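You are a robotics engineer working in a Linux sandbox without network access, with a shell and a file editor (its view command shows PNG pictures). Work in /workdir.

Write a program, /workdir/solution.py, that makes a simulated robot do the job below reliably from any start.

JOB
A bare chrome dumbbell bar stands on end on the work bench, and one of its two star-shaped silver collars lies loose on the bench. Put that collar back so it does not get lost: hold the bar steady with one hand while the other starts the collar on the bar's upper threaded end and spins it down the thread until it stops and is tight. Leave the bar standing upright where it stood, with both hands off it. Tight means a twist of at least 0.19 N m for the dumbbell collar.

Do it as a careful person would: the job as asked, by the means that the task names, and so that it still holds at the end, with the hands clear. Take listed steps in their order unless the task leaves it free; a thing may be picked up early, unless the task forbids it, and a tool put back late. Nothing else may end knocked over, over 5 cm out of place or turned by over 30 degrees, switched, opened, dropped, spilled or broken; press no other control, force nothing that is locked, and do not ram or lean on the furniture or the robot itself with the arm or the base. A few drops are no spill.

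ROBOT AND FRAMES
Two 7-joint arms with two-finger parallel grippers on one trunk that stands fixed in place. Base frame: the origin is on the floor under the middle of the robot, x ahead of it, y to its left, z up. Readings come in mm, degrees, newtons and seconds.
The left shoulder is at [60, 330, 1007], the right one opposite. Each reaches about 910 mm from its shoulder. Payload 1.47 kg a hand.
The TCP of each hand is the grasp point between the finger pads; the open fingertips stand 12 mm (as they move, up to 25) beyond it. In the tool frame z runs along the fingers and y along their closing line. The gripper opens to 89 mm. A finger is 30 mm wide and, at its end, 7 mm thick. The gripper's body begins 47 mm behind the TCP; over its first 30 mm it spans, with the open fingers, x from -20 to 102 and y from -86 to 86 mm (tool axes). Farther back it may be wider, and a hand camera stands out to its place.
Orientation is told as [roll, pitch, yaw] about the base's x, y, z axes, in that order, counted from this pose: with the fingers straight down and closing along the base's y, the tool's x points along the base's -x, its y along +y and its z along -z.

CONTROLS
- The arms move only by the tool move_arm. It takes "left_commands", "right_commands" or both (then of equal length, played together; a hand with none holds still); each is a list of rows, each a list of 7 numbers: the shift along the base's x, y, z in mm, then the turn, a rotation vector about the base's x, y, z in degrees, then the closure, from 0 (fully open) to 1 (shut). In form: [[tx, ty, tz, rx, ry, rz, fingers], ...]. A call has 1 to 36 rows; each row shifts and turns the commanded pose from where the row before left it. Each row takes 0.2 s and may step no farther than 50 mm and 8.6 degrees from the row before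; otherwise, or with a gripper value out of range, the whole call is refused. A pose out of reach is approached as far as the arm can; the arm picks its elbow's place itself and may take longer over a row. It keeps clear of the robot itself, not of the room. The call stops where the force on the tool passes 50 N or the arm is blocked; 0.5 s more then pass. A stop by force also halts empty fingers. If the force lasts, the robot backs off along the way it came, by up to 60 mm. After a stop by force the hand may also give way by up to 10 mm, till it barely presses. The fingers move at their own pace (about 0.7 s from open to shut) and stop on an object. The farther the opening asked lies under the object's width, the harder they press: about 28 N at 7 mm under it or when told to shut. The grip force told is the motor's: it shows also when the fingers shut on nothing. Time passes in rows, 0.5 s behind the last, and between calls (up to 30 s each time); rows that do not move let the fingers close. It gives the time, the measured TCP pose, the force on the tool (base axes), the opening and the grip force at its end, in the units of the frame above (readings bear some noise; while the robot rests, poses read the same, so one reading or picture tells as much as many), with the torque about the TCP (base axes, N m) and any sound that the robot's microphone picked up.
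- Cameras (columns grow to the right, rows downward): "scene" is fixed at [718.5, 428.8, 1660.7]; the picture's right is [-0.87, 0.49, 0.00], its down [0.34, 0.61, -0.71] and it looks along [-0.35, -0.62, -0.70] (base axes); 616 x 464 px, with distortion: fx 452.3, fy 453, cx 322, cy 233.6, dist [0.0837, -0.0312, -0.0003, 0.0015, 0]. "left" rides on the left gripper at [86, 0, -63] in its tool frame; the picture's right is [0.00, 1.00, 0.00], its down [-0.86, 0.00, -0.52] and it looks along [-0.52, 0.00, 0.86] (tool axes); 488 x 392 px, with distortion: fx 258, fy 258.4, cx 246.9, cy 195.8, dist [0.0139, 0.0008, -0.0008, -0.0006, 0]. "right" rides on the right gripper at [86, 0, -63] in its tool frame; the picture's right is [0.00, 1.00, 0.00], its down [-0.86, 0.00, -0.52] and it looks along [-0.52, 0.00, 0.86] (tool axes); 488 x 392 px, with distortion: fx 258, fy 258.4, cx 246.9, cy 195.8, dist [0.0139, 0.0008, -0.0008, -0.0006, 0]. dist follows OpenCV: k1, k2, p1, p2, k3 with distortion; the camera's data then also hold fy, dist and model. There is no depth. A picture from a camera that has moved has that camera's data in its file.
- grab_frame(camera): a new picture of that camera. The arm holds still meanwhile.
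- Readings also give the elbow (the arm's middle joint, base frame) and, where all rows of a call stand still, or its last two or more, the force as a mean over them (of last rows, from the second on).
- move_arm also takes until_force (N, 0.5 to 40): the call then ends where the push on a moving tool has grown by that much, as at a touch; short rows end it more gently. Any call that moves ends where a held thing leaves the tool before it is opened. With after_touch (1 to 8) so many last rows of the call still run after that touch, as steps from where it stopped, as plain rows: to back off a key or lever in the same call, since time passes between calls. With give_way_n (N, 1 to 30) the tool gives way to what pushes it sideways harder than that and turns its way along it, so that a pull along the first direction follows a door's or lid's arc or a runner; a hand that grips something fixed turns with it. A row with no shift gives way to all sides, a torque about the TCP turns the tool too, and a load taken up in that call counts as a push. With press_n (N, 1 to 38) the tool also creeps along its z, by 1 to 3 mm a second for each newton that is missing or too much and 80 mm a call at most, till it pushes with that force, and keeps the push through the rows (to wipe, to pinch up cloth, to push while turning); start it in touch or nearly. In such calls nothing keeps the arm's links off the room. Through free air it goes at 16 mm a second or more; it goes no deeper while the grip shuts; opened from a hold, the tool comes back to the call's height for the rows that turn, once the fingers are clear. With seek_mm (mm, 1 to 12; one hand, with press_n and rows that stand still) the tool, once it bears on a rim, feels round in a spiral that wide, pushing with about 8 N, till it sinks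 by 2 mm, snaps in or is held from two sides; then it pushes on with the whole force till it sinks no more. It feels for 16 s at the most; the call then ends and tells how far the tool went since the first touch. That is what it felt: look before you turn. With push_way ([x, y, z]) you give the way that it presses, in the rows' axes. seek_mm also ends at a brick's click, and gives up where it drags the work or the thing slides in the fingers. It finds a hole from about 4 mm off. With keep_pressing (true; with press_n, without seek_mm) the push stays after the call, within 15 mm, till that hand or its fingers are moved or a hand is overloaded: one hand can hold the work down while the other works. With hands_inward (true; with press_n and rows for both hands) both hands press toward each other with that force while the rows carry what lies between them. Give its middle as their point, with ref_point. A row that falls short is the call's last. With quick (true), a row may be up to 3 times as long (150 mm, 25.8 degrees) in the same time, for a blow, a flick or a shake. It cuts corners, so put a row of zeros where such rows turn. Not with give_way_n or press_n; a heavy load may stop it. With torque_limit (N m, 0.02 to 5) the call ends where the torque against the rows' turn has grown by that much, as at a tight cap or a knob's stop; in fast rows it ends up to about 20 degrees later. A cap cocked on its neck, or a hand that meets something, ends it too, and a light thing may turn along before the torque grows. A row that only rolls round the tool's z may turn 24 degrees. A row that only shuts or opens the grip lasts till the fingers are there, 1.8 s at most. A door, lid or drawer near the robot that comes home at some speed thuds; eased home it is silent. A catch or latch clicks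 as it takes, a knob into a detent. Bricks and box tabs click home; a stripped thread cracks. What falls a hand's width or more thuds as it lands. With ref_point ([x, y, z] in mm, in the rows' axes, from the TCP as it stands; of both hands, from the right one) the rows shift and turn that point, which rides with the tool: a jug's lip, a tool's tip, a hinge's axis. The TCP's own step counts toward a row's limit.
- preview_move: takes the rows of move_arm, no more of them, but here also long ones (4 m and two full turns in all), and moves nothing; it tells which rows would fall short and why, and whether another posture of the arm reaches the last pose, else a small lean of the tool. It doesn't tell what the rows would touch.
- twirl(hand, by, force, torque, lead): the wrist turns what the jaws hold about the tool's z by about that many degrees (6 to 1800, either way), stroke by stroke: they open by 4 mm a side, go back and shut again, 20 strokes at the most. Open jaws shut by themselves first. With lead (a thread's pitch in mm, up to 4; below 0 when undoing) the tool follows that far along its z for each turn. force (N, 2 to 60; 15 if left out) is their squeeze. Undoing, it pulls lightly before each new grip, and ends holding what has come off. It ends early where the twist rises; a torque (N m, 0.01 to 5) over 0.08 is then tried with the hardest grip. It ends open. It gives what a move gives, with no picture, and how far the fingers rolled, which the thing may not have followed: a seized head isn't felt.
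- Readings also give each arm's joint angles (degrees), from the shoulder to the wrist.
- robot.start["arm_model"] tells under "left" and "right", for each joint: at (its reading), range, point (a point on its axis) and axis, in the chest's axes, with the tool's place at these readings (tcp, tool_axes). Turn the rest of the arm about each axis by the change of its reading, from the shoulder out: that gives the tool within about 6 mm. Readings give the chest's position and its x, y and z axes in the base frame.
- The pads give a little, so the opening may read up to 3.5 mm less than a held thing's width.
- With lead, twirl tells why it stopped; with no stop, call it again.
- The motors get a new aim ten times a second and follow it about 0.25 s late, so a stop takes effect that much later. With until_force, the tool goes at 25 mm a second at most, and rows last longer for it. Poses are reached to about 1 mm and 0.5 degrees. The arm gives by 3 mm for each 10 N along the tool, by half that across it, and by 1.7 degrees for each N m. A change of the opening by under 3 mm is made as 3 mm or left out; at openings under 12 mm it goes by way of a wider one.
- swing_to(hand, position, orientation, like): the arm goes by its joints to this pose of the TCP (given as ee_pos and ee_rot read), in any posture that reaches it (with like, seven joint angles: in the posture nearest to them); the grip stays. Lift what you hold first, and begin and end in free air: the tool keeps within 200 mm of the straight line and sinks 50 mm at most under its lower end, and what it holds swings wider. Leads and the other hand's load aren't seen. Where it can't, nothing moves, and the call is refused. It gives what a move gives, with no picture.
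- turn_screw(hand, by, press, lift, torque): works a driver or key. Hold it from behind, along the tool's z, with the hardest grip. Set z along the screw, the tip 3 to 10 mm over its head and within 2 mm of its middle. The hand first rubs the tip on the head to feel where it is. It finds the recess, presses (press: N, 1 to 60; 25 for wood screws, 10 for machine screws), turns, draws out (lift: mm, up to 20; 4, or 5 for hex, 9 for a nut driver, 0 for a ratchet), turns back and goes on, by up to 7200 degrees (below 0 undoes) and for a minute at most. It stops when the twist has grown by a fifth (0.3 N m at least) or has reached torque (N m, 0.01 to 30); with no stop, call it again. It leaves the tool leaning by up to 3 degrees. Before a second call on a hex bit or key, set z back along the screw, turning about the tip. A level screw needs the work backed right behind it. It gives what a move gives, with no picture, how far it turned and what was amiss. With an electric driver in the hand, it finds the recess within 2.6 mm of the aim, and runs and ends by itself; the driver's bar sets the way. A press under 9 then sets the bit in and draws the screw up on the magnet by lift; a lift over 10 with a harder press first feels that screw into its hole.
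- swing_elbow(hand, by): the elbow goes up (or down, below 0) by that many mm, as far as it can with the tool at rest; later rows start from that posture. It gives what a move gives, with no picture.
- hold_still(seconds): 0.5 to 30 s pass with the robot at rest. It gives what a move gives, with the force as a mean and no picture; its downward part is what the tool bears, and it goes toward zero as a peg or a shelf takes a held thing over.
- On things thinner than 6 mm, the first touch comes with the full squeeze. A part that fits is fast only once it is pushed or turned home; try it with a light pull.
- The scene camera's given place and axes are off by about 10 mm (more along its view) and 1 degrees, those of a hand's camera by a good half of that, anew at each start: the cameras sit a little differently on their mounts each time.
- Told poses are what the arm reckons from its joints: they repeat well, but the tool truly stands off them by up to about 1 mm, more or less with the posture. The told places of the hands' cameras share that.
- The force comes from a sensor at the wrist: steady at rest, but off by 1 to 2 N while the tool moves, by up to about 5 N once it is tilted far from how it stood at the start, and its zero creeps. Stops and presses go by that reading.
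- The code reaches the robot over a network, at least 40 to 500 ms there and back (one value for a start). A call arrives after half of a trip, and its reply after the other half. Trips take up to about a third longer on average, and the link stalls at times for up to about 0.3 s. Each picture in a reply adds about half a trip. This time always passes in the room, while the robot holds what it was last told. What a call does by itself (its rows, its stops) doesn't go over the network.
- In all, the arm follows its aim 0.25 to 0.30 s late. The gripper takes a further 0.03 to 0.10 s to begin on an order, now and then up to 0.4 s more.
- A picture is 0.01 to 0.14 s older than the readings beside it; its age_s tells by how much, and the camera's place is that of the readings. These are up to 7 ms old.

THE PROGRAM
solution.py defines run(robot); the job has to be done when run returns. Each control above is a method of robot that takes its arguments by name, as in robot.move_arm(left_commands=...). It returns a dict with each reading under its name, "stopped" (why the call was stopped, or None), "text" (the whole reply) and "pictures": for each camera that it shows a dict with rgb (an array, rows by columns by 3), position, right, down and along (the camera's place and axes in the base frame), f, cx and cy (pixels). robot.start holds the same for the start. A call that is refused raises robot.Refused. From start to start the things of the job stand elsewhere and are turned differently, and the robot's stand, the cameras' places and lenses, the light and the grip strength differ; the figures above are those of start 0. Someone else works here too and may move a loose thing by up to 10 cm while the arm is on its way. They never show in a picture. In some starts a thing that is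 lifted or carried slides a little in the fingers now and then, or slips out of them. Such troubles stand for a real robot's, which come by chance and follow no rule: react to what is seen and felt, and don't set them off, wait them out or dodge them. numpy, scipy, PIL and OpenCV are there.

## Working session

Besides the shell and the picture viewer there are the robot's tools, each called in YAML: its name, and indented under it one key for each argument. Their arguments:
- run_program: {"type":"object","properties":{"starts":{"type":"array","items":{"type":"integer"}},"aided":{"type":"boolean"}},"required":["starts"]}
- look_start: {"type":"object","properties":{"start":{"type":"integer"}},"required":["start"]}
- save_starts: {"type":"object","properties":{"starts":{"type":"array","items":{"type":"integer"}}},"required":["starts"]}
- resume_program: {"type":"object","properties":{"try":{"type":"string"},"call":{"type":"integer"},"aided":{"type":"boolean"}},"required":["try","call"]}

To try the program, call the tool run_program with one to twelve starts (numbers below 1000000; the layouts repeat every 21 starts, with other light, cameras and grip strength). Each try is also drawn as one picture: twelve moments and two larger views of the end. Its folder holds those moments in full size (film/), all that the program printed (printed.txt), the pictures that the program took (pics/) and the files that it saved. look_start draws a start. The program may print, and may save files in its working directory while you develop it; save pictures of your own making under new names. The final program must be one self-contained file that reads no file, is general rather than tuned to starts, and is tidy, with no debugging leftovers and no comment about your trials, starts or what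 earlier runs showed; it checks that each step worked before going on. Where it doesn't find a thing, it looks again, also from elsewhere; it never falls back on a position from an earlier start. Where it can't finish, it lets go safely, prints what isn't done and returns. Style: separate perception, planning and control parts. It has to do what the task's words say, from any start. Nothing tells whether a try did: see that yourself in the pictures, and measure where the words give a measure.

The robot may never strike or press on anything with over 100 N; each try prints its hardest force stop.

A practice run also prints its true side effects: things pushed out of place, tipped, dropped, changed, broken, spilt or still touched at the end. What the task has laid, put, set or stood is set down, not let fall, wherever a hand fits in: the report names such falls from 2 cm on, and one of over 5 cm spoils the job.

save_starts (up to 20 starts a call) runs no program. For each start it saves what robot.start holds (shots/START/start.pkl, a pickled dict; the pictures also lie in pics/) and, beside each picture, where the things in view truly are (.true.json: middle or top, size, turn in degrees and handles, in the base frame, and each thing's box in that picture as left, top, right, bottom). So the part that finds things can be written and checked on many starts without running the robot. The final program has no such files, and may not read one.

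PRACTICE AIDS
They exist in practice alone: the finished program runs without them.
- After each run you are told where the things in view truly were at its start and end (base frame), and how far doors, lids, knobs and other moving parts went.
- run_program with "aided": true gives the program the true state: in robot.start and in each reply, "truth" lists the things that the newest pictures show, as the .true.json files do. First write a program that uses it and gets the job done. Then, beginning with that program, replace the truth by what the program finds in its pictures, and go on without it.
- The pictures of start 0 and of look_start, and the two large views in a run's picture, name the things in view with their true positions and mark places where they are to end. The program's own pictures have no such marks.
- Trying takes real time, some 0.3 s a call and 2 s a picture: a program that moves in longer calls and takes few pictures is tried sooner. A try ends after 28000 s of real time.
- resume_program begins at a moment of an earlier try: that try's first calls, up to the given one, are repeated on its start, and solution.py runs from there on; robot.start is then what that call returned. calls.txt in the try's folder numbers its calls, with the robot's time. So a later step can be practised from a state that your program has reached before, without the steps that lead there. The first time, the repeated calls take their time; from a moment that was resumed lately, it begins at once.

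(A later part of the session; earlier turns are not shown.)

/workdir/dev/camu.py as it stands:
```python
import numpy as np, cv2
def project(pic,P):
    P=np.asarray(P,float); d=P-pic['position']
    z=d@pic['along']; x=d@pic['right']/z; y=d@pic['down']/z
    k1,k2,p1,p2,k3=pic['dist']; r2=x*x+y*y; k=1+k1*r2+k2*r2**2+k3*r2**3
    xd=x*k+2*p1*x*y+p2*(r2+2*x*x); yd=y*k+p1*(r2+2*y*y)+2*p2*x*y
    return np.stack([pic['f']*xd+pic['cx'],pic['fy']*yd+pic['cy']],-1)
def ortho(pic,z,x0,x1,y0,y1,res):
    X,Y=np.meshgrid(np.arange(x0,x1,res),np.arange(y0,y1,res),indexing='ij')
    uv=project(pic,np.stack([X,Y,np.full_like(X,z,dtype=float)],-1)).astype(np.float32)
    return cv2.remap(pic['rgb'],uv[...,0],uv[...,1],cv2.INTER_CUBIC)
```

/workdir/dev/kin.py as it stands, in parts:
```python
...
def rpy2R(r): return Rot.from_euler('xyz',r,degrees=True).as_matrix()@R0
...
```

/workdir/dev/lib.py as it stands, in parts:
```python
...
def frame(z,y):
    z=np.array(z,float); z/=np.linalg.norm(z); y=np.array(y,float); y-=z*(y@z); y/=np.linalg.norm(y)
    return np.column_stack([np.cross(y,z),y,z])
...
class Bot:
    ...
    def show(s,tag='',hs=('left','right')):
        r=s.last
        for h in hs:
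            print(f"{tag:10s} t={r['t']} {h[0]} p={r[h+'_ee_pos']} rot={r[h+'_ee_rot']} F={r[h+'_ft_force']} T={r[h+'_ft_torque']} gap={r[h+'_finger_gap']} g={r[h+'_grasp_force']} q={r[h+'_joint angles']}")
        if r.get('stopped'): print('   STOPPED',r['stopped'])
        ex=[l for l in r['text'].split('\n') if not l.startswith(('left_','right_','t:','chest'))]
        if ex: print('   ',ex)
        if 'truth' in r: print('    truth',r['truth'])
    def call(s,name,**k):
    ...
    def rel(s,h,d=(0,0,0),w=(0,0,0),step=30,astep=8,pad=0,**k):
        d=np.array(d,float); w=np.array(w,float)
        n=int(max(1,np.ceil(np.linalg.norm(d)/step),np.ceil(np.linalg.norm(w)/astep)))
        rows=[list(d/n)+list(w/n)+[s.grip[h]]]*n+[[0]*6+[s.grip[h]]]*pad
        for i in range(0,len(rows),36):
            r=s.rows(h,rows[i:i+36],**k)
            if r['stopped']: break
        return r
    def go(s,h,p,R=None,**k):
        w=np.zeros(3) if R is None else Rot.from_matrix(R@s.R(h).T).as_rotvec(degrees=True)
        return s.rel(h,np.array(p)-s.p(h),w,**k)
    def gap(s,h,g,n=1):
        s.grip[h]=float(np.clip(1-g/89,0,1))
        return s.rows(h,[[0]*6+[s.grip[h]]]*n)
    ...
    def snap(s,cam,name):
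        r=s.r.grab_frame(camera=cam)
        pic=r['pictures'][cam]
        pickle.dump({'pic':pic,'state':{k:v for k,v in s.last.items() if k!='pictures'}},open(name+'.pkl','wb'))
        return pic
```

View /workdir/dev/z.png

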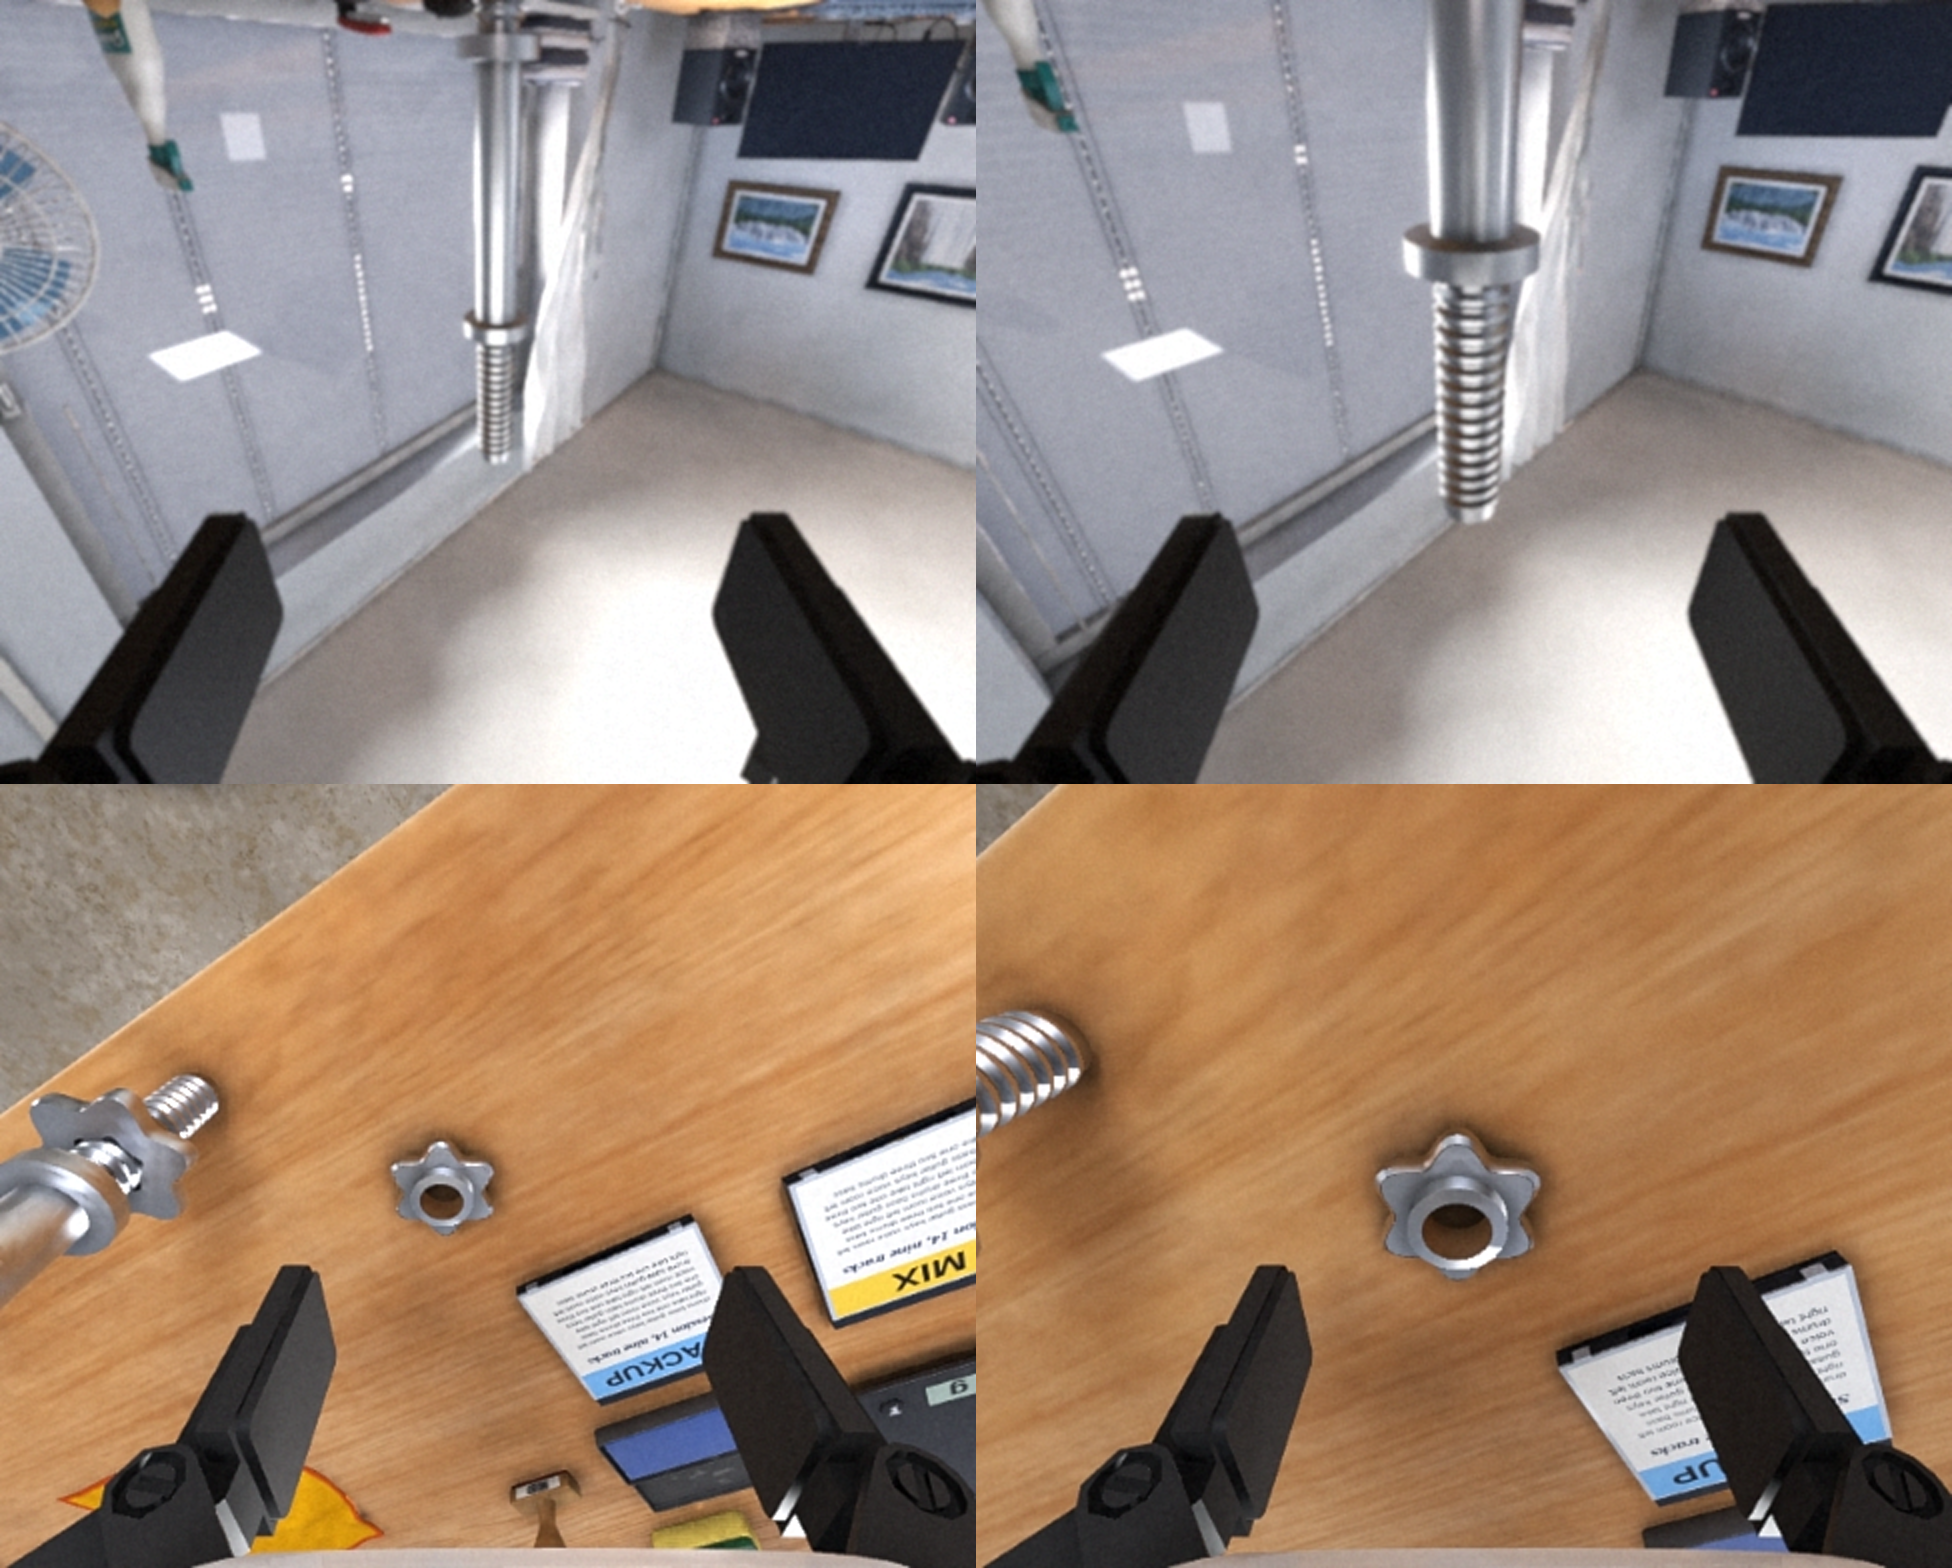

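View /workdir/dev/z2.png

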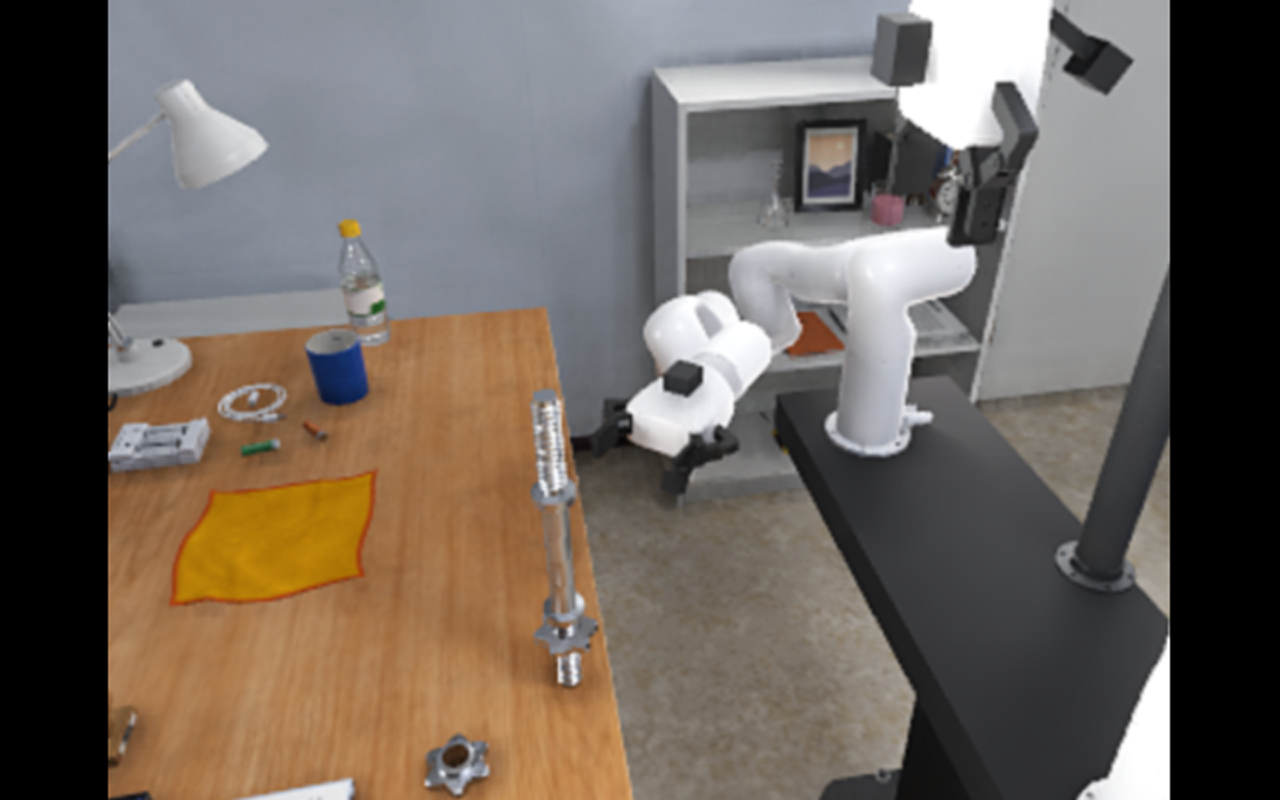

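```bash
cd /workdir; cat > dev/m1.py <<'EOF'
import sys,pickle; sys.path.insert(0,'dev')
from camu import *
bar=np.array([554.,69,0]); ims=[]
for n in ['r1','r2','r3','l1','s1']:
    pic=pickle.load(open(f'runs/004_start19/{n}.pkl','rb'))['pic']
    if n=='s1': pic=pickle.load(open('shots/19/start.pkl','rb'))['pictures']['scene']
    d=bar-pic['position']; d[2]=0; d/=np.linalg.norm(d); u=np.array([d[1],-d[0],0])
    Z,U=np.meshgrid(np.arange(1140,740,-0.3333),np.arange(-45,45,0.3333),indexing='ij')
    P=bar+U[...,None]*u+Z[...,None]*np.array([0,0,1.])
    uv=project(pic,P).astype(np.float32)
    im=cv2.remap(pic['rgb'],uv[...,0],uv[...,1],cv2.INTER_CUBIC)[:,:,::-1].copy()
    for z in range(760,1140,20):
        r=int((1140-z)*3); im[r,:40]=(0,0,255); cv2.putText(im,str(z),(0,r-2),0,0.4,(0,0,255),1)
    ims.append(im)
cv2.imwrite('dev/z.png',np.hstack(ims))
EOF
python3 dev/m1.py
```

```text
(no output)
```

View /workdir/dev/z.png

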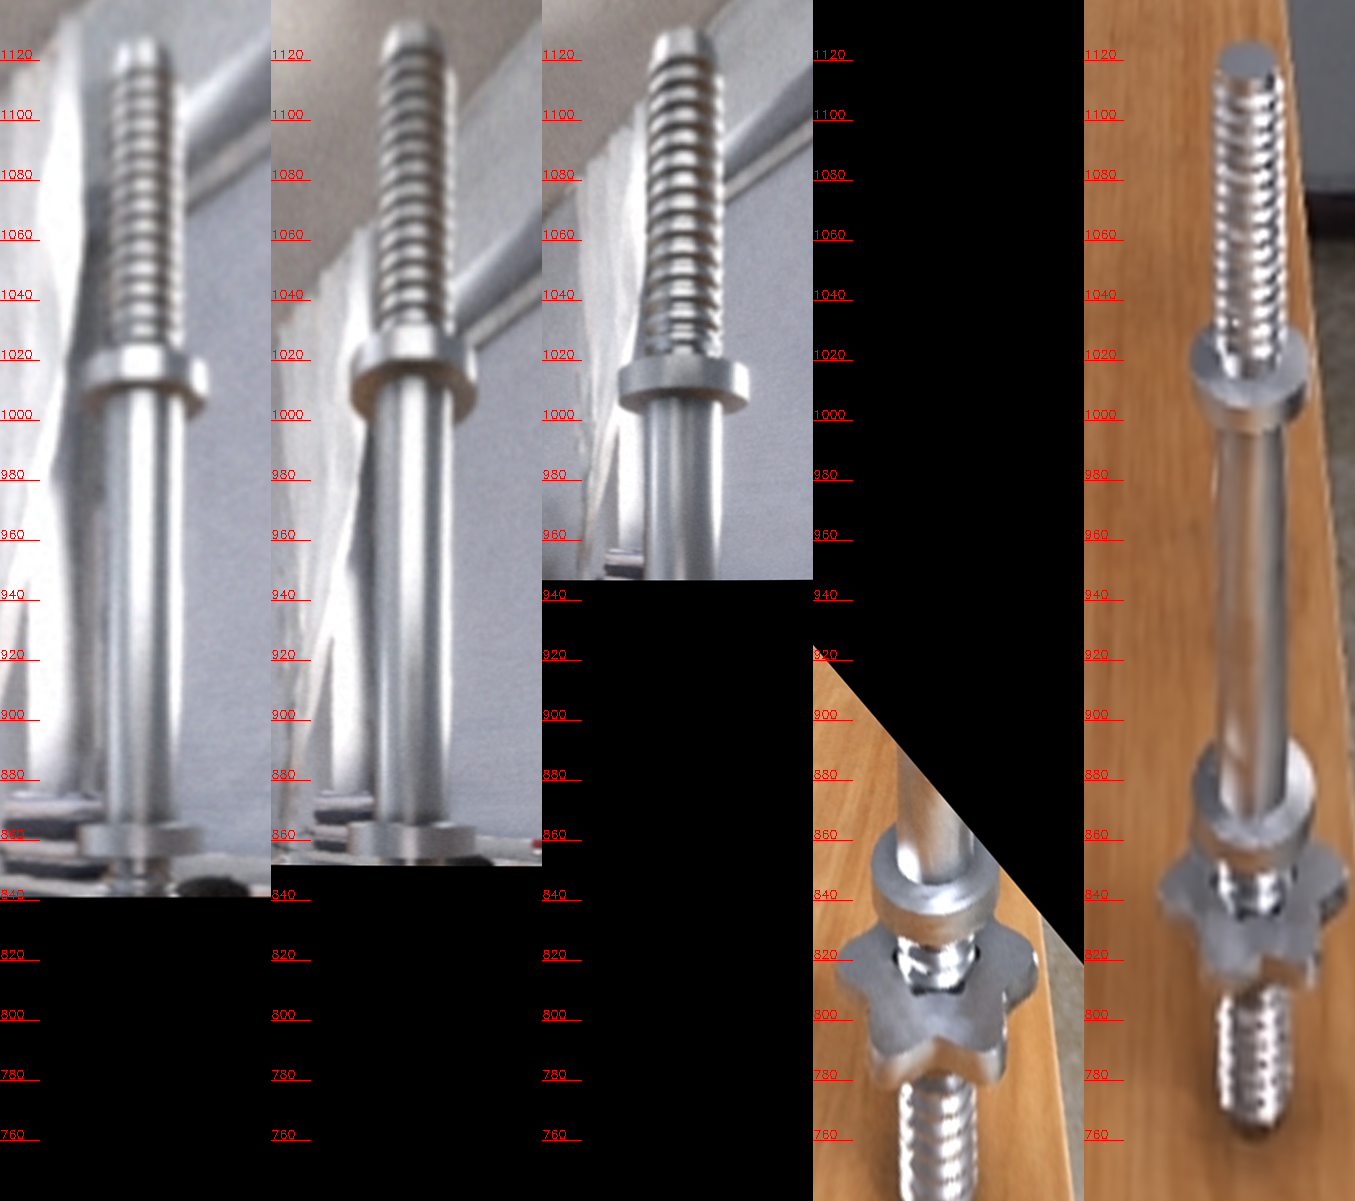

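```bash
cd /workdir; python3 - <<'EOF'
import re
s=open('dev/lib.py').read()
s=s.replace("""        if 'truth' in r: print('    truth',r['truth'])""","""        if 'truth' in r: print('    truth',[(t['name'][-3:],t['centre'],t['yaw'],t['tilt']) for t in r['truth'] if 'dumbbell' in t['name']])""")
open('dev/lib.py','w').write(s)
EOF
cat > solution.py <<'EOF'
import sys
sys.path.insert(0,'/workdir/dev')
from lib import *
def run(robot):
    b=Bot(robot)
    L=('left',); Rr=('right',)
    bar=np.array([554.,69,760]); col=np.array([670.,150,760])
    r=b.go('right',[330,-250,1200])
    a=np.array([np.cos(np.radians(45)),np.sin(np.radians(45)),0]); R=frame(a,np.cross([0,0,1],a))
    b.go('right',bar-a*150+[0,0,195],R); b.show('r2',Rr)
    b.go('left',[480,260,1150],rpy2R([0,0,0]))
    b.go('left',[620,220,950],rpy2R([0,0,30]))
    b.gap('left',42)
    b.go('left',[670,150,810],rpy2R([0,0,30])); b.show('l',L)
    b.snap('left','l1')
    b.go('left',[670,150,810],rpy2R([0,0,30])); b.show('l',L)
    b.rel('left',[0,0,-30],step=1.5,until_force=3); b.show('touch',L)
    b.rel('left',[0,0,2.5]); b.show('up',L)
    b.gap('left',20); b.show('grip',L)
    b.snap('left','l2')
    b.rel('left',[0,0,60]); b.show('up',L)
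    b.snap('left','l3')
    b.go('left',[600,250,1000]);
    b.go('left',[520,220,1165]); b.show('up',L)
    b.go('right',bar-a*40+[0,0,195],R); b.show('r2',Rr)
    b.go('right',bar+[0,0,195],R,step=10); b.show('r2',Rr)
    b.gap('right',34); b.show('r34',Rr)
    b.gap('right',0); b.show('r0',Rr)
    b.snap('right','r1')
    b.go('left',[554,69,1160],rpy2R([0,0,0])); b.show('over',L)
    b.go('left',[554,69,1160],rpy2R([0,0,0])); b.show('over',L)
    b.snap('left','l4')
    b.rel('left',[0,0,-20],step=1,until_force=3); b.show('touch')
    b.snap('left','l5')
    b.snap('scene','s1')
EOF
```

```text
(no output)
```

run_program:
  starts: [19]
  aided: true

```text
start 19: the program ran to its end; ended at 39 s after 27 calls; force stops 0; side effects: dumbbell low is still touched; picture: runs/005_start19/film.png
truly, at the start (base frame, mm): lower dumbbell middle [554.0, 69.0, 940.0], turned 155.0 degrees
truly, at the end (base frame, mm): lower dumbbell middle [554.0, 69.0, 940.0], turned 155.0 degrees; dumbbell collar middle [554.0, 69.0, 830.0], turned 155.0 degrees; dumbbell collar middle [670.0, 150.0, 769.0], turned 0.0 degrees; backup disc case lid middle [830.0, 210.0, 770.0], turned to -0.0 degrees (shut 0.0, open 170.0); backup disc case middle [836.0, 210.0, 764.0], turned -90.0 degrees
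truly, parts that move: backup disc case lid turns from 0 (shut) to 170 (open) degrees: -0 at the start, -0 to -0 on the way, -0 at the end; mix disc case lid turns from 0 (shut) to 170 (open) degrees: -0 at the start, -0 to -0 on the way, -0 at the end
[554.0, 69.0, 940.0], 155.0, 0), ('lar', [554.0, 69.0, 830.0], 155.0, 0), ('lar', [670.0, 150.0, 769.0], 0.0, 0)]
r34        t=29.4 r p=[553.2, 69.2, 954.3] rot=[46.6, -90.0, -1.7] F=[-0.5, -0.1, 0.1] T=[-0.03, -0.03, -0.03] gap=33.6 g=0.1 q=[52.4, 43.6, -20.9, 124.3, -7.9, -77.9, -163.9]
    ["right joints allow a turn about the tool's z of: [360.0, -100.0]"]
    truth [('ell', [554.0, 69.0, 940.0], 155.0, 0), ('lar', [554.0, 69.0, 830.0], 155.0, 0), ('lar', [670.0, 150.0, 769.0], 0.0, 0)]
r0         t=30.5 r p=[553.5, 68.9, 954.4] rot=[34.8, -90.0, 10.1] F=[0.2, -0.9, 0.2] T=[-0.04, -0.04, 0.0] gap=23.7 g=24.9 q=[52.4, 43.6, -21.0, 124.3, -7.9, -77.9, -163.9]
    ["right joints allow a turn about the tool's z of: [360.0, -100.0]"]
    truth [('ell', [554.0, 69.0, 940.0], 155.0, 0), ('lar', [554.0, 69.0, 830.0], 155.0, 0), ('lar', [670.0, 150.0, 769.0], 0.0, 0)]
over       t=32.6 l p=[553.8, 69.0, 1160.5] rot=[0.0, -0.1, -0.1] F=[0.0, -0.1, 0.4] T=[0.0, -0.01, 0.0] gap=19.6 g=0.1 q=[35.2, 24.1, -12.1, 53.1, 5.0, 103.1, -154.8]
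    ["left joints allow a turn about the tool's z of: [20.0, -340.0]"]
    truth [('ell', [554.0, 69.0, 940.0], 155.0, 0), ('lar', [554.0, 69.0, 830.0], 155.0, 0), ('lar', [670.0, 150.0, 769.0], 0.0, 0)]
over       t=33.6 l p=[553.9, 68.8, 1159.7] rot=[0.0, 0.0, -0.1] F=[0.1, -0.1, 0.4] T=[0.01, 0.02, 0.0] gap=19.6 g=0.1 q=[35.2, 24.0, -12.1, 53.3, 5.0, 103.0, -154.7]
    ["left joints allow a turn about the tool's z of: [20.0, -340.0]"]
    truth [('ell', [554.0, 69.0, 940.0], 155.0, 0), ('lar', [554.0, 69.0, 830.0], 155.0, 0), ('lar', [670.0, 150.0, 769.0], 0.0, 0)]
touch      t=38.2 l p=[554.2, 68.8, 1144.8] rot=[0.0, 0.0, -0.1] F=[0.3, -0.3, 1.0] T=[0.01, 0.04, 0.0] gap=19.6 g=0.1 q=[35.7, 22.1, -11.8, 58.9, 4.5, 99.4, -154.6]
touch      t=38.2 r p=[553.6, 68.8, 954.4] rot=[42.3, -90.0, 2.6] F=[0.4, -0.1, 0.2] T=[-0.05, 0.0, -0.05] gap=23.7 g=24.8 q=[52.3, 43.6, -21.0, 124.2, -8.0, -77.9, -163.8]
   STOPPED stopped in row 19 (left hand): the force on the tool changed by as much as was asked; the commanded pose now lies on the row's line, as far along as the tool got
    ["left joints allow a turn about the tool's z of: [20.0, -340.0]", "stopped in row 19 (left hand): the force on the tool changed by as much as was asked; the commanded pose now lies on the row's line, as far along as the tool got"]
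    truth [('ell', [554.0, 69.0, 940.0], 155.0, 0), ('lar', [554.0, 69.0, 830.0], 155.0, 0), ('lar', [670.0, 150.0, 769.0], 0.0, 0)]
```

```bash
cd /workdir; grep -v 'joints allow.*\]"\]$' runs/005_start19/printed.txt | cut -c1-230 | head -24; cat > dev/mont.py <<'EOF'
import sys,pickle,cv2,numpy as np
d=sys.argv[1]; sc=float(sys.argv[2]); nc=int(sys.argv[3]); ims=[]
for n in sys.argv[4:]:
    if n.endswith('.png'): im=cv2.imread(f'{d}/{n}')
    else: im=pickle.load(open(f'{d}/{n}.pkl','rb'))['pic']['rgb'][:,:,::-1]
    im=cv2.resize(im,(int(488*sc),int(392*sc)),interpolation=cv2.INTER_CUBIC)
    cv2.putText(im,n,(5,20),0,0.6,(0,0,255),2); ims.append(im)
while len(ims)%nc: ims.append(ims[0]*0)
cv2.imwrite('/workdir/dev/z.png',np.vstack([np.hstack(ims[i:i+nc]) for i in range(0,len(ims),nc)]))
EOF
python3 dev/mont.py runs/005_start19 1.3 3 l1 l2 l3 l4 l5 s1
```

```text
r2         t=5.2 r p=[447.2, -38.0, 958.1] rot=[19.8, -88.7, 24.8] F=[-0.2, -0.3, 0.1] T=[-0.05, -0.02, 0.02] gap=88.8 g=0.0 q=[40.0, 30.5, -11.0, 154.5, -14.2, -94.5, -175.3]
    truth [('ell', [554.0, 69.0, 940.0], 155.0, 0), ('lar', [554.0, 69.0, 830.0], 155.0, 0), ('lar', [670.0, 150.0, 769.0], 0.0, 0)]
l          t=13.7 l p=[670.2, 149.1, 810.5] rot=[0.2, 0.1, 30.2] F=[-0.1, 0.0, 0.5] T=[-0.02, -0.01, -0.01] gap=41.6 g=0.2 q=[28.7, 43.4, -16.6, 82.3, 13.5, 56.4, -140.8]
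    truth [('ell', [554.0, 69.0, 940.0], 155.0, 0), ('lar', [670.0, 150.0, 769.0], 0.0, 0), ('lar', [554.0, 69.0, 830.0], 155.0, 0)]
l          t=14.8 l p=[669.8, 150.1, 810.1] rot=[0.2, 0.0, 30.2] F=[0.0, -0.1, 0.0] T=[0.0, 0.0, -0.01] gap=41.6 g=0.0 q=[28.7, 43.3, -16.6, 82.6, 13.5, 56.2, -140.9]
    truth [('ell', [554.0, 69.0, 940.0], 155.0, 0), ('lar', [670.0, 150.0, 769.0], 0.0, 0), ('lar', [554.0, 69.0, 830.0], 155.0, 0)]
touch      t=17.2 l p=[670.3, 149.9, 801.7] rot=[0.1, 0.1, 30.2] F=[-0.2, 0.0, 0.9] T=[0.03, 0.01, 0.0] gap=41.6 g=0.2 q=[28.4, 44.1, -16.2, 82.6, 13.5, 55.3, -141.0]
   STOPPED stopped in row 8 (left hand): the force on the tool changed by as much as was asked; the commanded pose now lies on the row's line, as far along as the tool got
    ["left joints allow a turn about the tool's z of: [60.0, -340.0]", "stopped in row 8 (left hand): the force on the tool changed by as much as was asked; the commanded pose now lies on the row's line, as far along as the tool g
    truth [('ell', [554.0, 69.0, 940.0], 155.0, 0), ('lar', [670.0, 150.0, 769.0], 0.0, 0), ('lar', [554.0, 69.0, 830.0], 155.0, 0)]
up         t=18.1 l p=[670.2, 149.9, 803.5] rot=[0.2, 0.0, 30.2] F=[0.3, 0.0, -0.2] T=[0.0, 0.06, 0.0] gap=41.6 g=0.0 q=[28.4, 43.9, -16.2, 82.6, 13.5, 55.5, -140.9]
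    truth [('ell', [554.0, 69.0, 940.0], 155.0, 0), ('lar', [670.0, 150.0, 769.0], 0.0, 0), ('lar', [554.0, 69.0, 830.0], 155.0, 0)]
grip       t=19.2 l p=[670.2, 149.9, 803.5] rot=[0.2, 0.0, 30.2] F=[0.2, 0.1, 0.2] T=[-0.01, 0.03, 0.0] gap=19.6 g=0.1 q=[28.4, 43.9, -16.2, 82.6, 13.5, 55.5, -140.9]
    truth [('ell', [554.0, 69.0, 940.0], 155.0, 0), ('lar', [670.0, 150.0, 769.0], 0.0, 0), ('lar', [554.0, 69.0, 830.0], 155.0, 0)]
up         t=20.6 l p=[669.4, 151.2, 863.0] rot=[0.0, -0.1, 30.3] F=[0.0, 0.0, 0.0] T=[-0.01, 0.0, 0.0] gap=19.6 g=0.0 q=[28.2, 38.9, -16.3, 80.6, 11.5, 62.0, -139.8]
    truth [('ell', [554.0, 69.0, 940.0], 155.0, 0), ('lar', [670.0, 150.0, 769.0], 0.0, 0), ('lar', [554.0, 69.0, 830.0], 155.0, 0)]
up         t=25.0 l p=[520.4, 219.6, 1165.4] rot=[0.0, -0.2, 30.2] F=[0.1, -0.2, -0.1] T=[0.02, 0.02, 0.0] gap=19.6 g=0.0 q=[28.6, 2.5, -15.6, 81.3, 0.6, 96.1, -136.8]
    truth [('ell', [554.0, 69.0, 940.0], 155.0, 0), ('lar', [554.0, 69.0, 830.0], 155.0, 0), ('lar', [670.0, 150.0, 769.0], 0.0, 0)]
r2         t=26.6 r p=[526.3, 40.9, 955.7] rot=[27.0, -90.0, 17.9] F=[0.1, -0.4, 0.7] T=[-0.07, 0.01, 0.04] gap=88.8 g=0.0 q=[49.2, 39.5, -17.7, 132.6, -9.4, -82.5, -167.4]
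    truth [('ell', [554.0, 69.0, 940.0], 155.0, 0), ('lar', [554.0, 69.0, 830.0], 155.0, 0), ('lar', [670.0, 150.0, 769.0], 0.0, 0)]
r2         t=28.1 r p=[553.2, 69.0, 955.0] rot=[49.9, -90.0, -5.0] F=[-0.5, -0.2, -0.1] T=[-0.01, -0.04, -0.03] gap=88.8 g=0.0 q=[52.4, 43.5, -21.0, 124.3, -8.0, -77.9, -163.8]
    truth [('ell', [554.0, 69.0, 940.0], 155.0, 0), ('lar', [554.0, 69.0, 830.0], 155.0, 0), ('lar', [670.0, 150.0, 769.0], 0.0, 0)]
r34        t=29.4 r p=[553.2, 69.2, 954.3] rot=[46.6, -90.0, -1.7] F=[-0.5, -0.1, 0.1] T=[-0.03, -0.03, -0.03] gap=33.6 g=0.1 q=[52.4, 43.6, -20.9, 124.3, -7.9, -77.9, -163.9]
    truth [('ell', [554.0, 69.0, 940.0], 155.0, 0), ('lar', [554.0, 69.0, 830.0], 155.0, 0), ('lar', [670.0, 150.0, 769.0], 0.0, 0)]
```

View /workdir/dev/z.png

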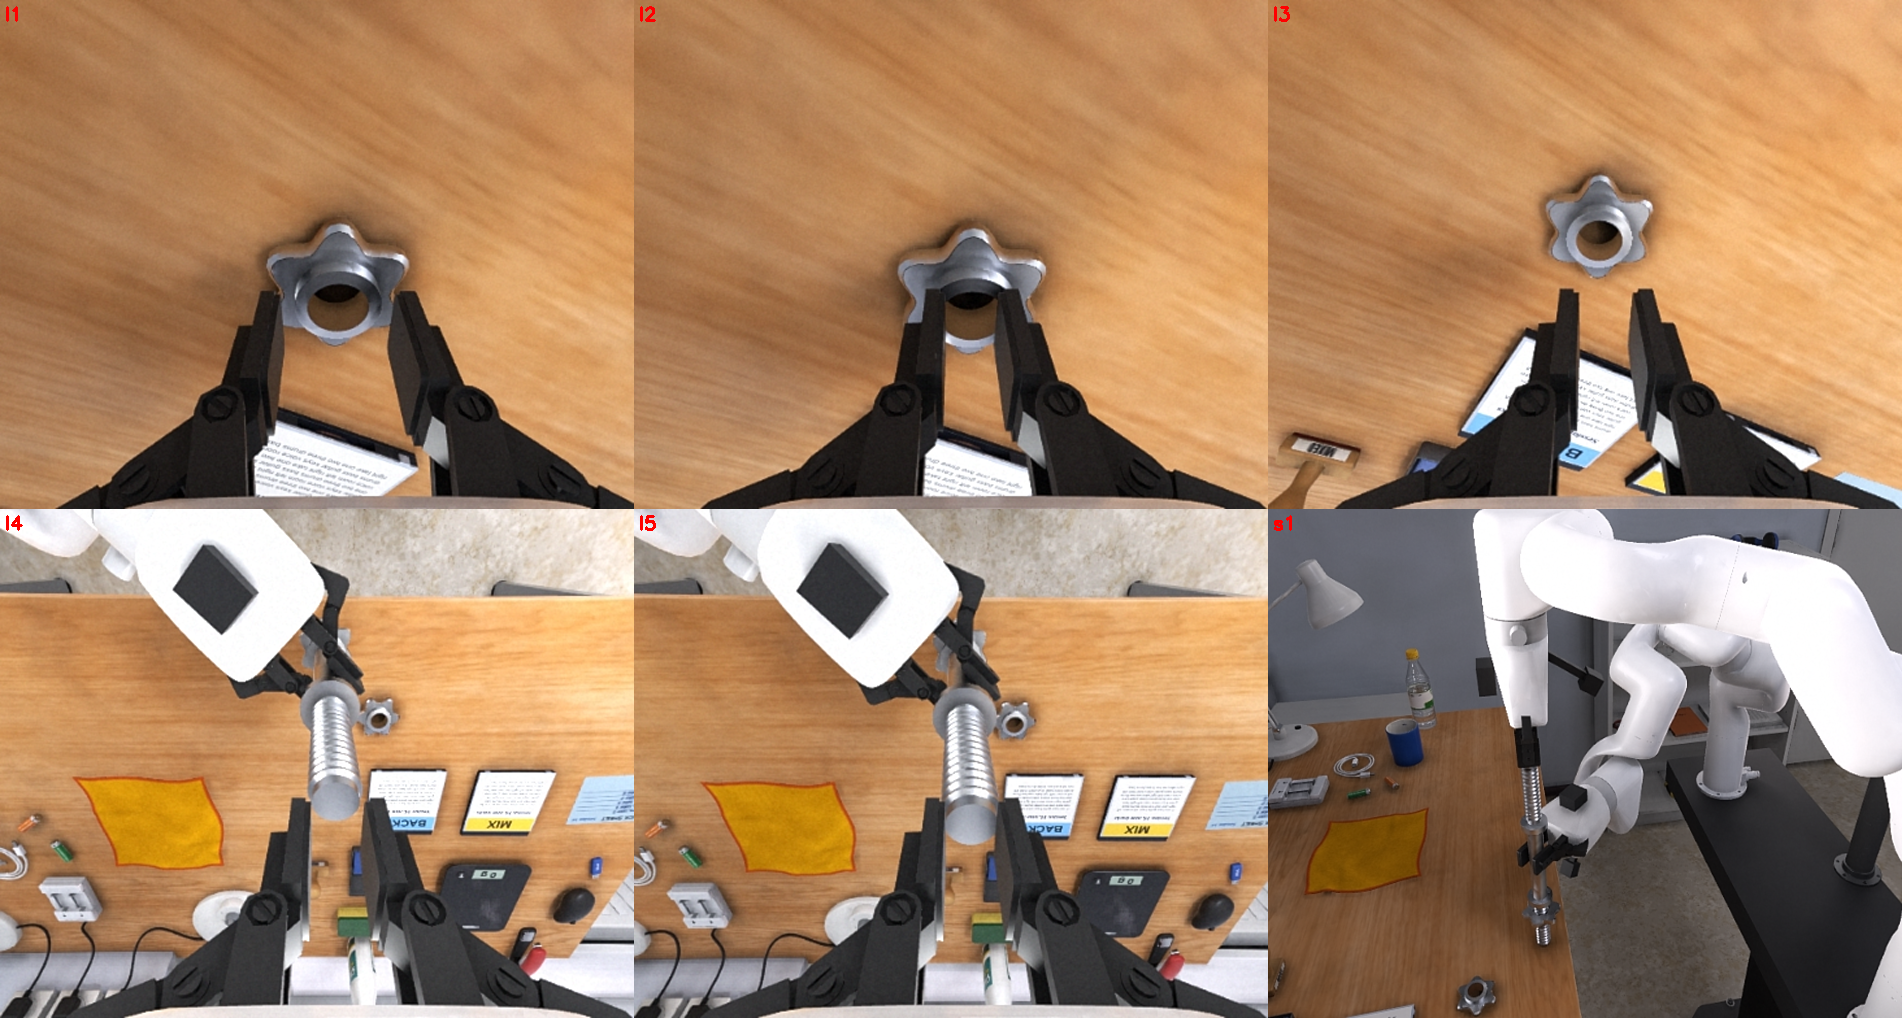

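```bash
cd /workdir; python3 - <<'EOF'
s=open('dev/lib.py').read()
s=s.replace("""not l.startswith(('left_','right_','t:','chest'))]""","""not l.startswith(('left_','right_','t:','chest','left joints','right joints','stopped in'))]""")
s=s.replace("print('   STOPPED',r['stopped'])","print('   STOPPED',r['stopped'][:150])")
s=s.replace("""        if 'truth' in r: print('    truth',[(t['name'][-3:],t['centre'],t['yaw'],t['tilt']) for t in r['truth'] if 'dumbbell' in t['name']])""",
"""        if 'truth' in r:
            tr=[(t['name'][-3:],t['centre'],t['yaw'],t['tilt']) for t in r['truth'] if 'dumbbell' in t['name'] and abs(t['centre'][2]-830)>3]
            if tr!=getattr(s,'tr',None): print('    truth',tr)
            s.tr=tr""")
open('dev/lib.py','w').write(s)
EOF
cat > solution.py <<'EOF'
import sys
sys.path.insert(0,'/workdir/dev')
from lib import *
def run(robot):
    b=Bot(robot)
    L=('left',); Rr=('right',)
    bar=np.array([554.,69,760]); col=np.array([670.,150,760])
    r=b.go('right',[330,-250,1200])
    a=np.array([np.cos(np.radians(45)),np.sin(np.radians(45)),0]); R=frame(a,np.cross([0,0,1],a))
    b.go('right',bar-a*150+[0,0,195],R); b.show('r2',Rr)
    b.go('left',[480,260,1150],rpy2R([0,0,0]))
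    b.go('left',[620,220,950],rpy2R([0,0,30]))
    b.gap('left',72)
    b.go('left',[670,150,810],rpy2R([0,0,30])); b.show('l',L)
    b.snap('left','l1')
    b.go('left',[670,150,790],rpy2R([0,0,30])); b.show('l',L)
    b.rel('left',[0,0,-30],step=1.5,until_force=3); b.show('touch',L)
    b.go('left',[670,150,785],rpy2R([0,0,30])); b.show('l',L)
    for yaw in [30,20,10,0,30]:
        b.gap('left',72)
        b.go('left',[670,150,785],rpy2R([0,0,yaw]))
        b.gap('left',0,3); b.show('grip%d'%yaw,L)
    b.snap('left','l2')
    b.rel('left',[0,0,60]); b.show('up',L)
    b.snap('left','l3')
    b.go('left',[600,250,1000]);
    b.go('left',[520,220,1165]); b.show('up',L)
    b.go('right',bar-a*40+[0,0,195],R)
    b.go('right',bar+[0,0,195],R,step=10)
    b.gap('right',34)
    b.gap('right',0); b.show('r0',Rr)
    b.go('left',[554,69,1160],rpy2R([0,0,60])); b.show('over',L)
    b.go('left',[554,69,1155],rpy2R([0,0,60])); b.show('over',L)
    b.snap('left','l4')
    b.rel('left',[0,0,-20],step=1,until_force=3); b.show('touch')
    b.snap('left','l5')
    b.snap('scene','s1')
EOF
```

```text
(no output)
```

run_program:
  starts: [19]
  aided: true

```text
start 19: the program ran to its end; ended at 57 s after 40 calls; force stops 0; side effects: dumbbell low is still touched; dumbbell low collar a is still touched; picture: runs/006_start19/film.png
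truly, at the start (base frame, mm): lower dumbbell middle [554.0, 69.0, 940.0], turned 155.0 degrees
truly, at the end (base frame, mm): lower dumbbell middle [554.0, 69.0, 940.0], turned 154.0 degrees; dumbbell collar middle [554.0, 69.0, 1128.0], turned 30.0 degrees; dumbbell collar middle [554.0, 69.0, 830.0], turned 154.0 degrees; backup disc case lid middle [830.0, 210.0, 770.0], turned to -0.0 degrees (shut 0.0, open 170.0); backup disc case middle [836.0, 210.0, 764.0], turned -90.0 degrees
truly, parts that move: backup disc case lid turns from 0 (shut) to 170 (open) degrees: -0 at the start, -0 to -0 on the way, -0 at the end; mix disc case lid turns from 0 (shut) to 170 (open) degrees: -0 at the start, -0 to -0 on the way, -0 at the end
, 11.7, 52.5, -150.4]
    truth [('ell', [554.0, 69.0, 940.0], 155.0, 0), ('lar', [670.0, 149.0, 769.0], 0.0, 0)]
grip10     t=30.2 l p=[670.0, 150.1, 785.2] rot=[0.0, 0.0, 10.0] F=[0.1, -0.1, 0.1] T=[0.01, 0.02, 0.0] gap=59.6 g=24.7 q=[24.6, 44.8, -10.9, 83.4, 9.7, 52.7, -159.1]
    truth [('ell', [554.0, 69.0, 940.0], 155.0, 0), ('lar', [670.0, 150.0, 769.0], 0.0, 0)]
grip0      t=34.1 l p=[670.0, 150.0, 784.5] rot=[0.1, 0.5, 0.1] F=[-0.1, -0.3, 0.2] T=[0.04, -0.02, 0.0] gap=60.1 g=23.8 q=[22.8, 45.0, -8.6, 82.7, 7.6, 53.4, -167.9]
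grip30     t=38.6 l p=[670.4, 149.9, 785.0] rot=[-0.1, -0.1, 29.9] F=[0.1, -0.1, 0.0] T=[0.02, 0.0, -0.01] gap=60.1 g=25.2 q=[27.8, 45.3, -15.2, 83.4, 13.5, 53.0, -141.3]
up         t=40.1 l p=[669.4, 150.2, 845.2] rot=[0.0, -0.1, 30.0] F=[-0.1, 0.0, -1.0] T=[-0.01, -0.02, -0.01] gap=60.1 g=25.2 q=[27.7, 40.1, -15.4, 81.6, 11.4, 59.7, -140.0]
    truth [('ell', [554.0, 69.0, 940.0], 155.0, 0)]
up         t=44.6 l p=[520.6, 219.3, 1165.7] rot=[0.0, 0.0, 29.9] F=[-0.1, -0.2, -1.3] T=[0.01, 0.0, 0.01] gap=60.1 g=25.2 q=[29.8, 2.7, -17.0, 81.0, 0.8, 96.4, -137.2]
    truth [('ell', [554.0, 69.0, 940.0], 155.0, 0), ('lar', [521.0, 219.0, 1150.0], 0.0, 0)]
r0         t=50.0 r p=[554.0, 69.1, 955.5] rot=[93.7, -90.0, -48.7] F=[-0.1, -0.2, 0.0] T=[-0.01, -0.03, 0.01] gap=23.7 g=25.0 q=[52.1, 43.5, -20.8, 124.2, -8.2, -77.9, -163.8]
over       t=52.1 l p=[554.0, 69.1, 1159.7] rot=[0.0, -0.1, 59.9] F=[0.1, -0.1, -1.3] T=[0.0, 0.02, 0.0] gap=60.1 g=24.6 q=[38.3, 24.4, -17.1, 53.1, 7.1, 103.3, -95.8]
    truth [('ell', [554.0, 69.0, 940.0], 155.0, 0), ('lar', [554.0, 69.0, 1144.0], 30.0, 0)]
over       t=53.0 l p=[554.1, 69.1, 1155.2] rot=[0.0, -0.1, 59.9] F=[-0.1, 0.3, -1.1] T=[-0.06, -0.01, 0.0] gap=60.1 g=25.4 q=[38.5, 23.8, -17.0, 54.9, 6.8, 102.1, -95.8]
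    truth [('ell', [554.0, 69.0, 940.0], 155.0, 0), ('lar', [554.0, 69.0, 1139.0], 30.0, 0)]
touch      t=56.4 l p=[553.9, 69.3, 1144.2] rot=[0.0, -0.2, 59.9] F=[0.7, 0.2, 0.5] T=[0.06, 0.22, -0.04] gap=60.1 g=24.8 q=[39.1, 22.2, -16.9, 59.2, 6.2, 99.3, -95.7]
touch      t=56.4 r p=[553.9, 69.1, 955.5] rot=[112.1, -90.0, -67.1] F=[0.6, -0.3, 0.1] T=[-0.01, -0.3, 0.07] gap=23.7 g=25.2 q=[52.1, 43.5, -20.9, 124.2, -8.3, -77.9, -163.9]
   STOPPED stopped in row 12 (left hand): the force on the tool changed by as much as was asked; the commanded pose now lies on the row's line, as far along as t
    truth [('ell', [554.0, 69.0, 940.0], 155.0, 0), ('lar', [554.0, 69.0, 1128.0], 30.0, 0)]
```

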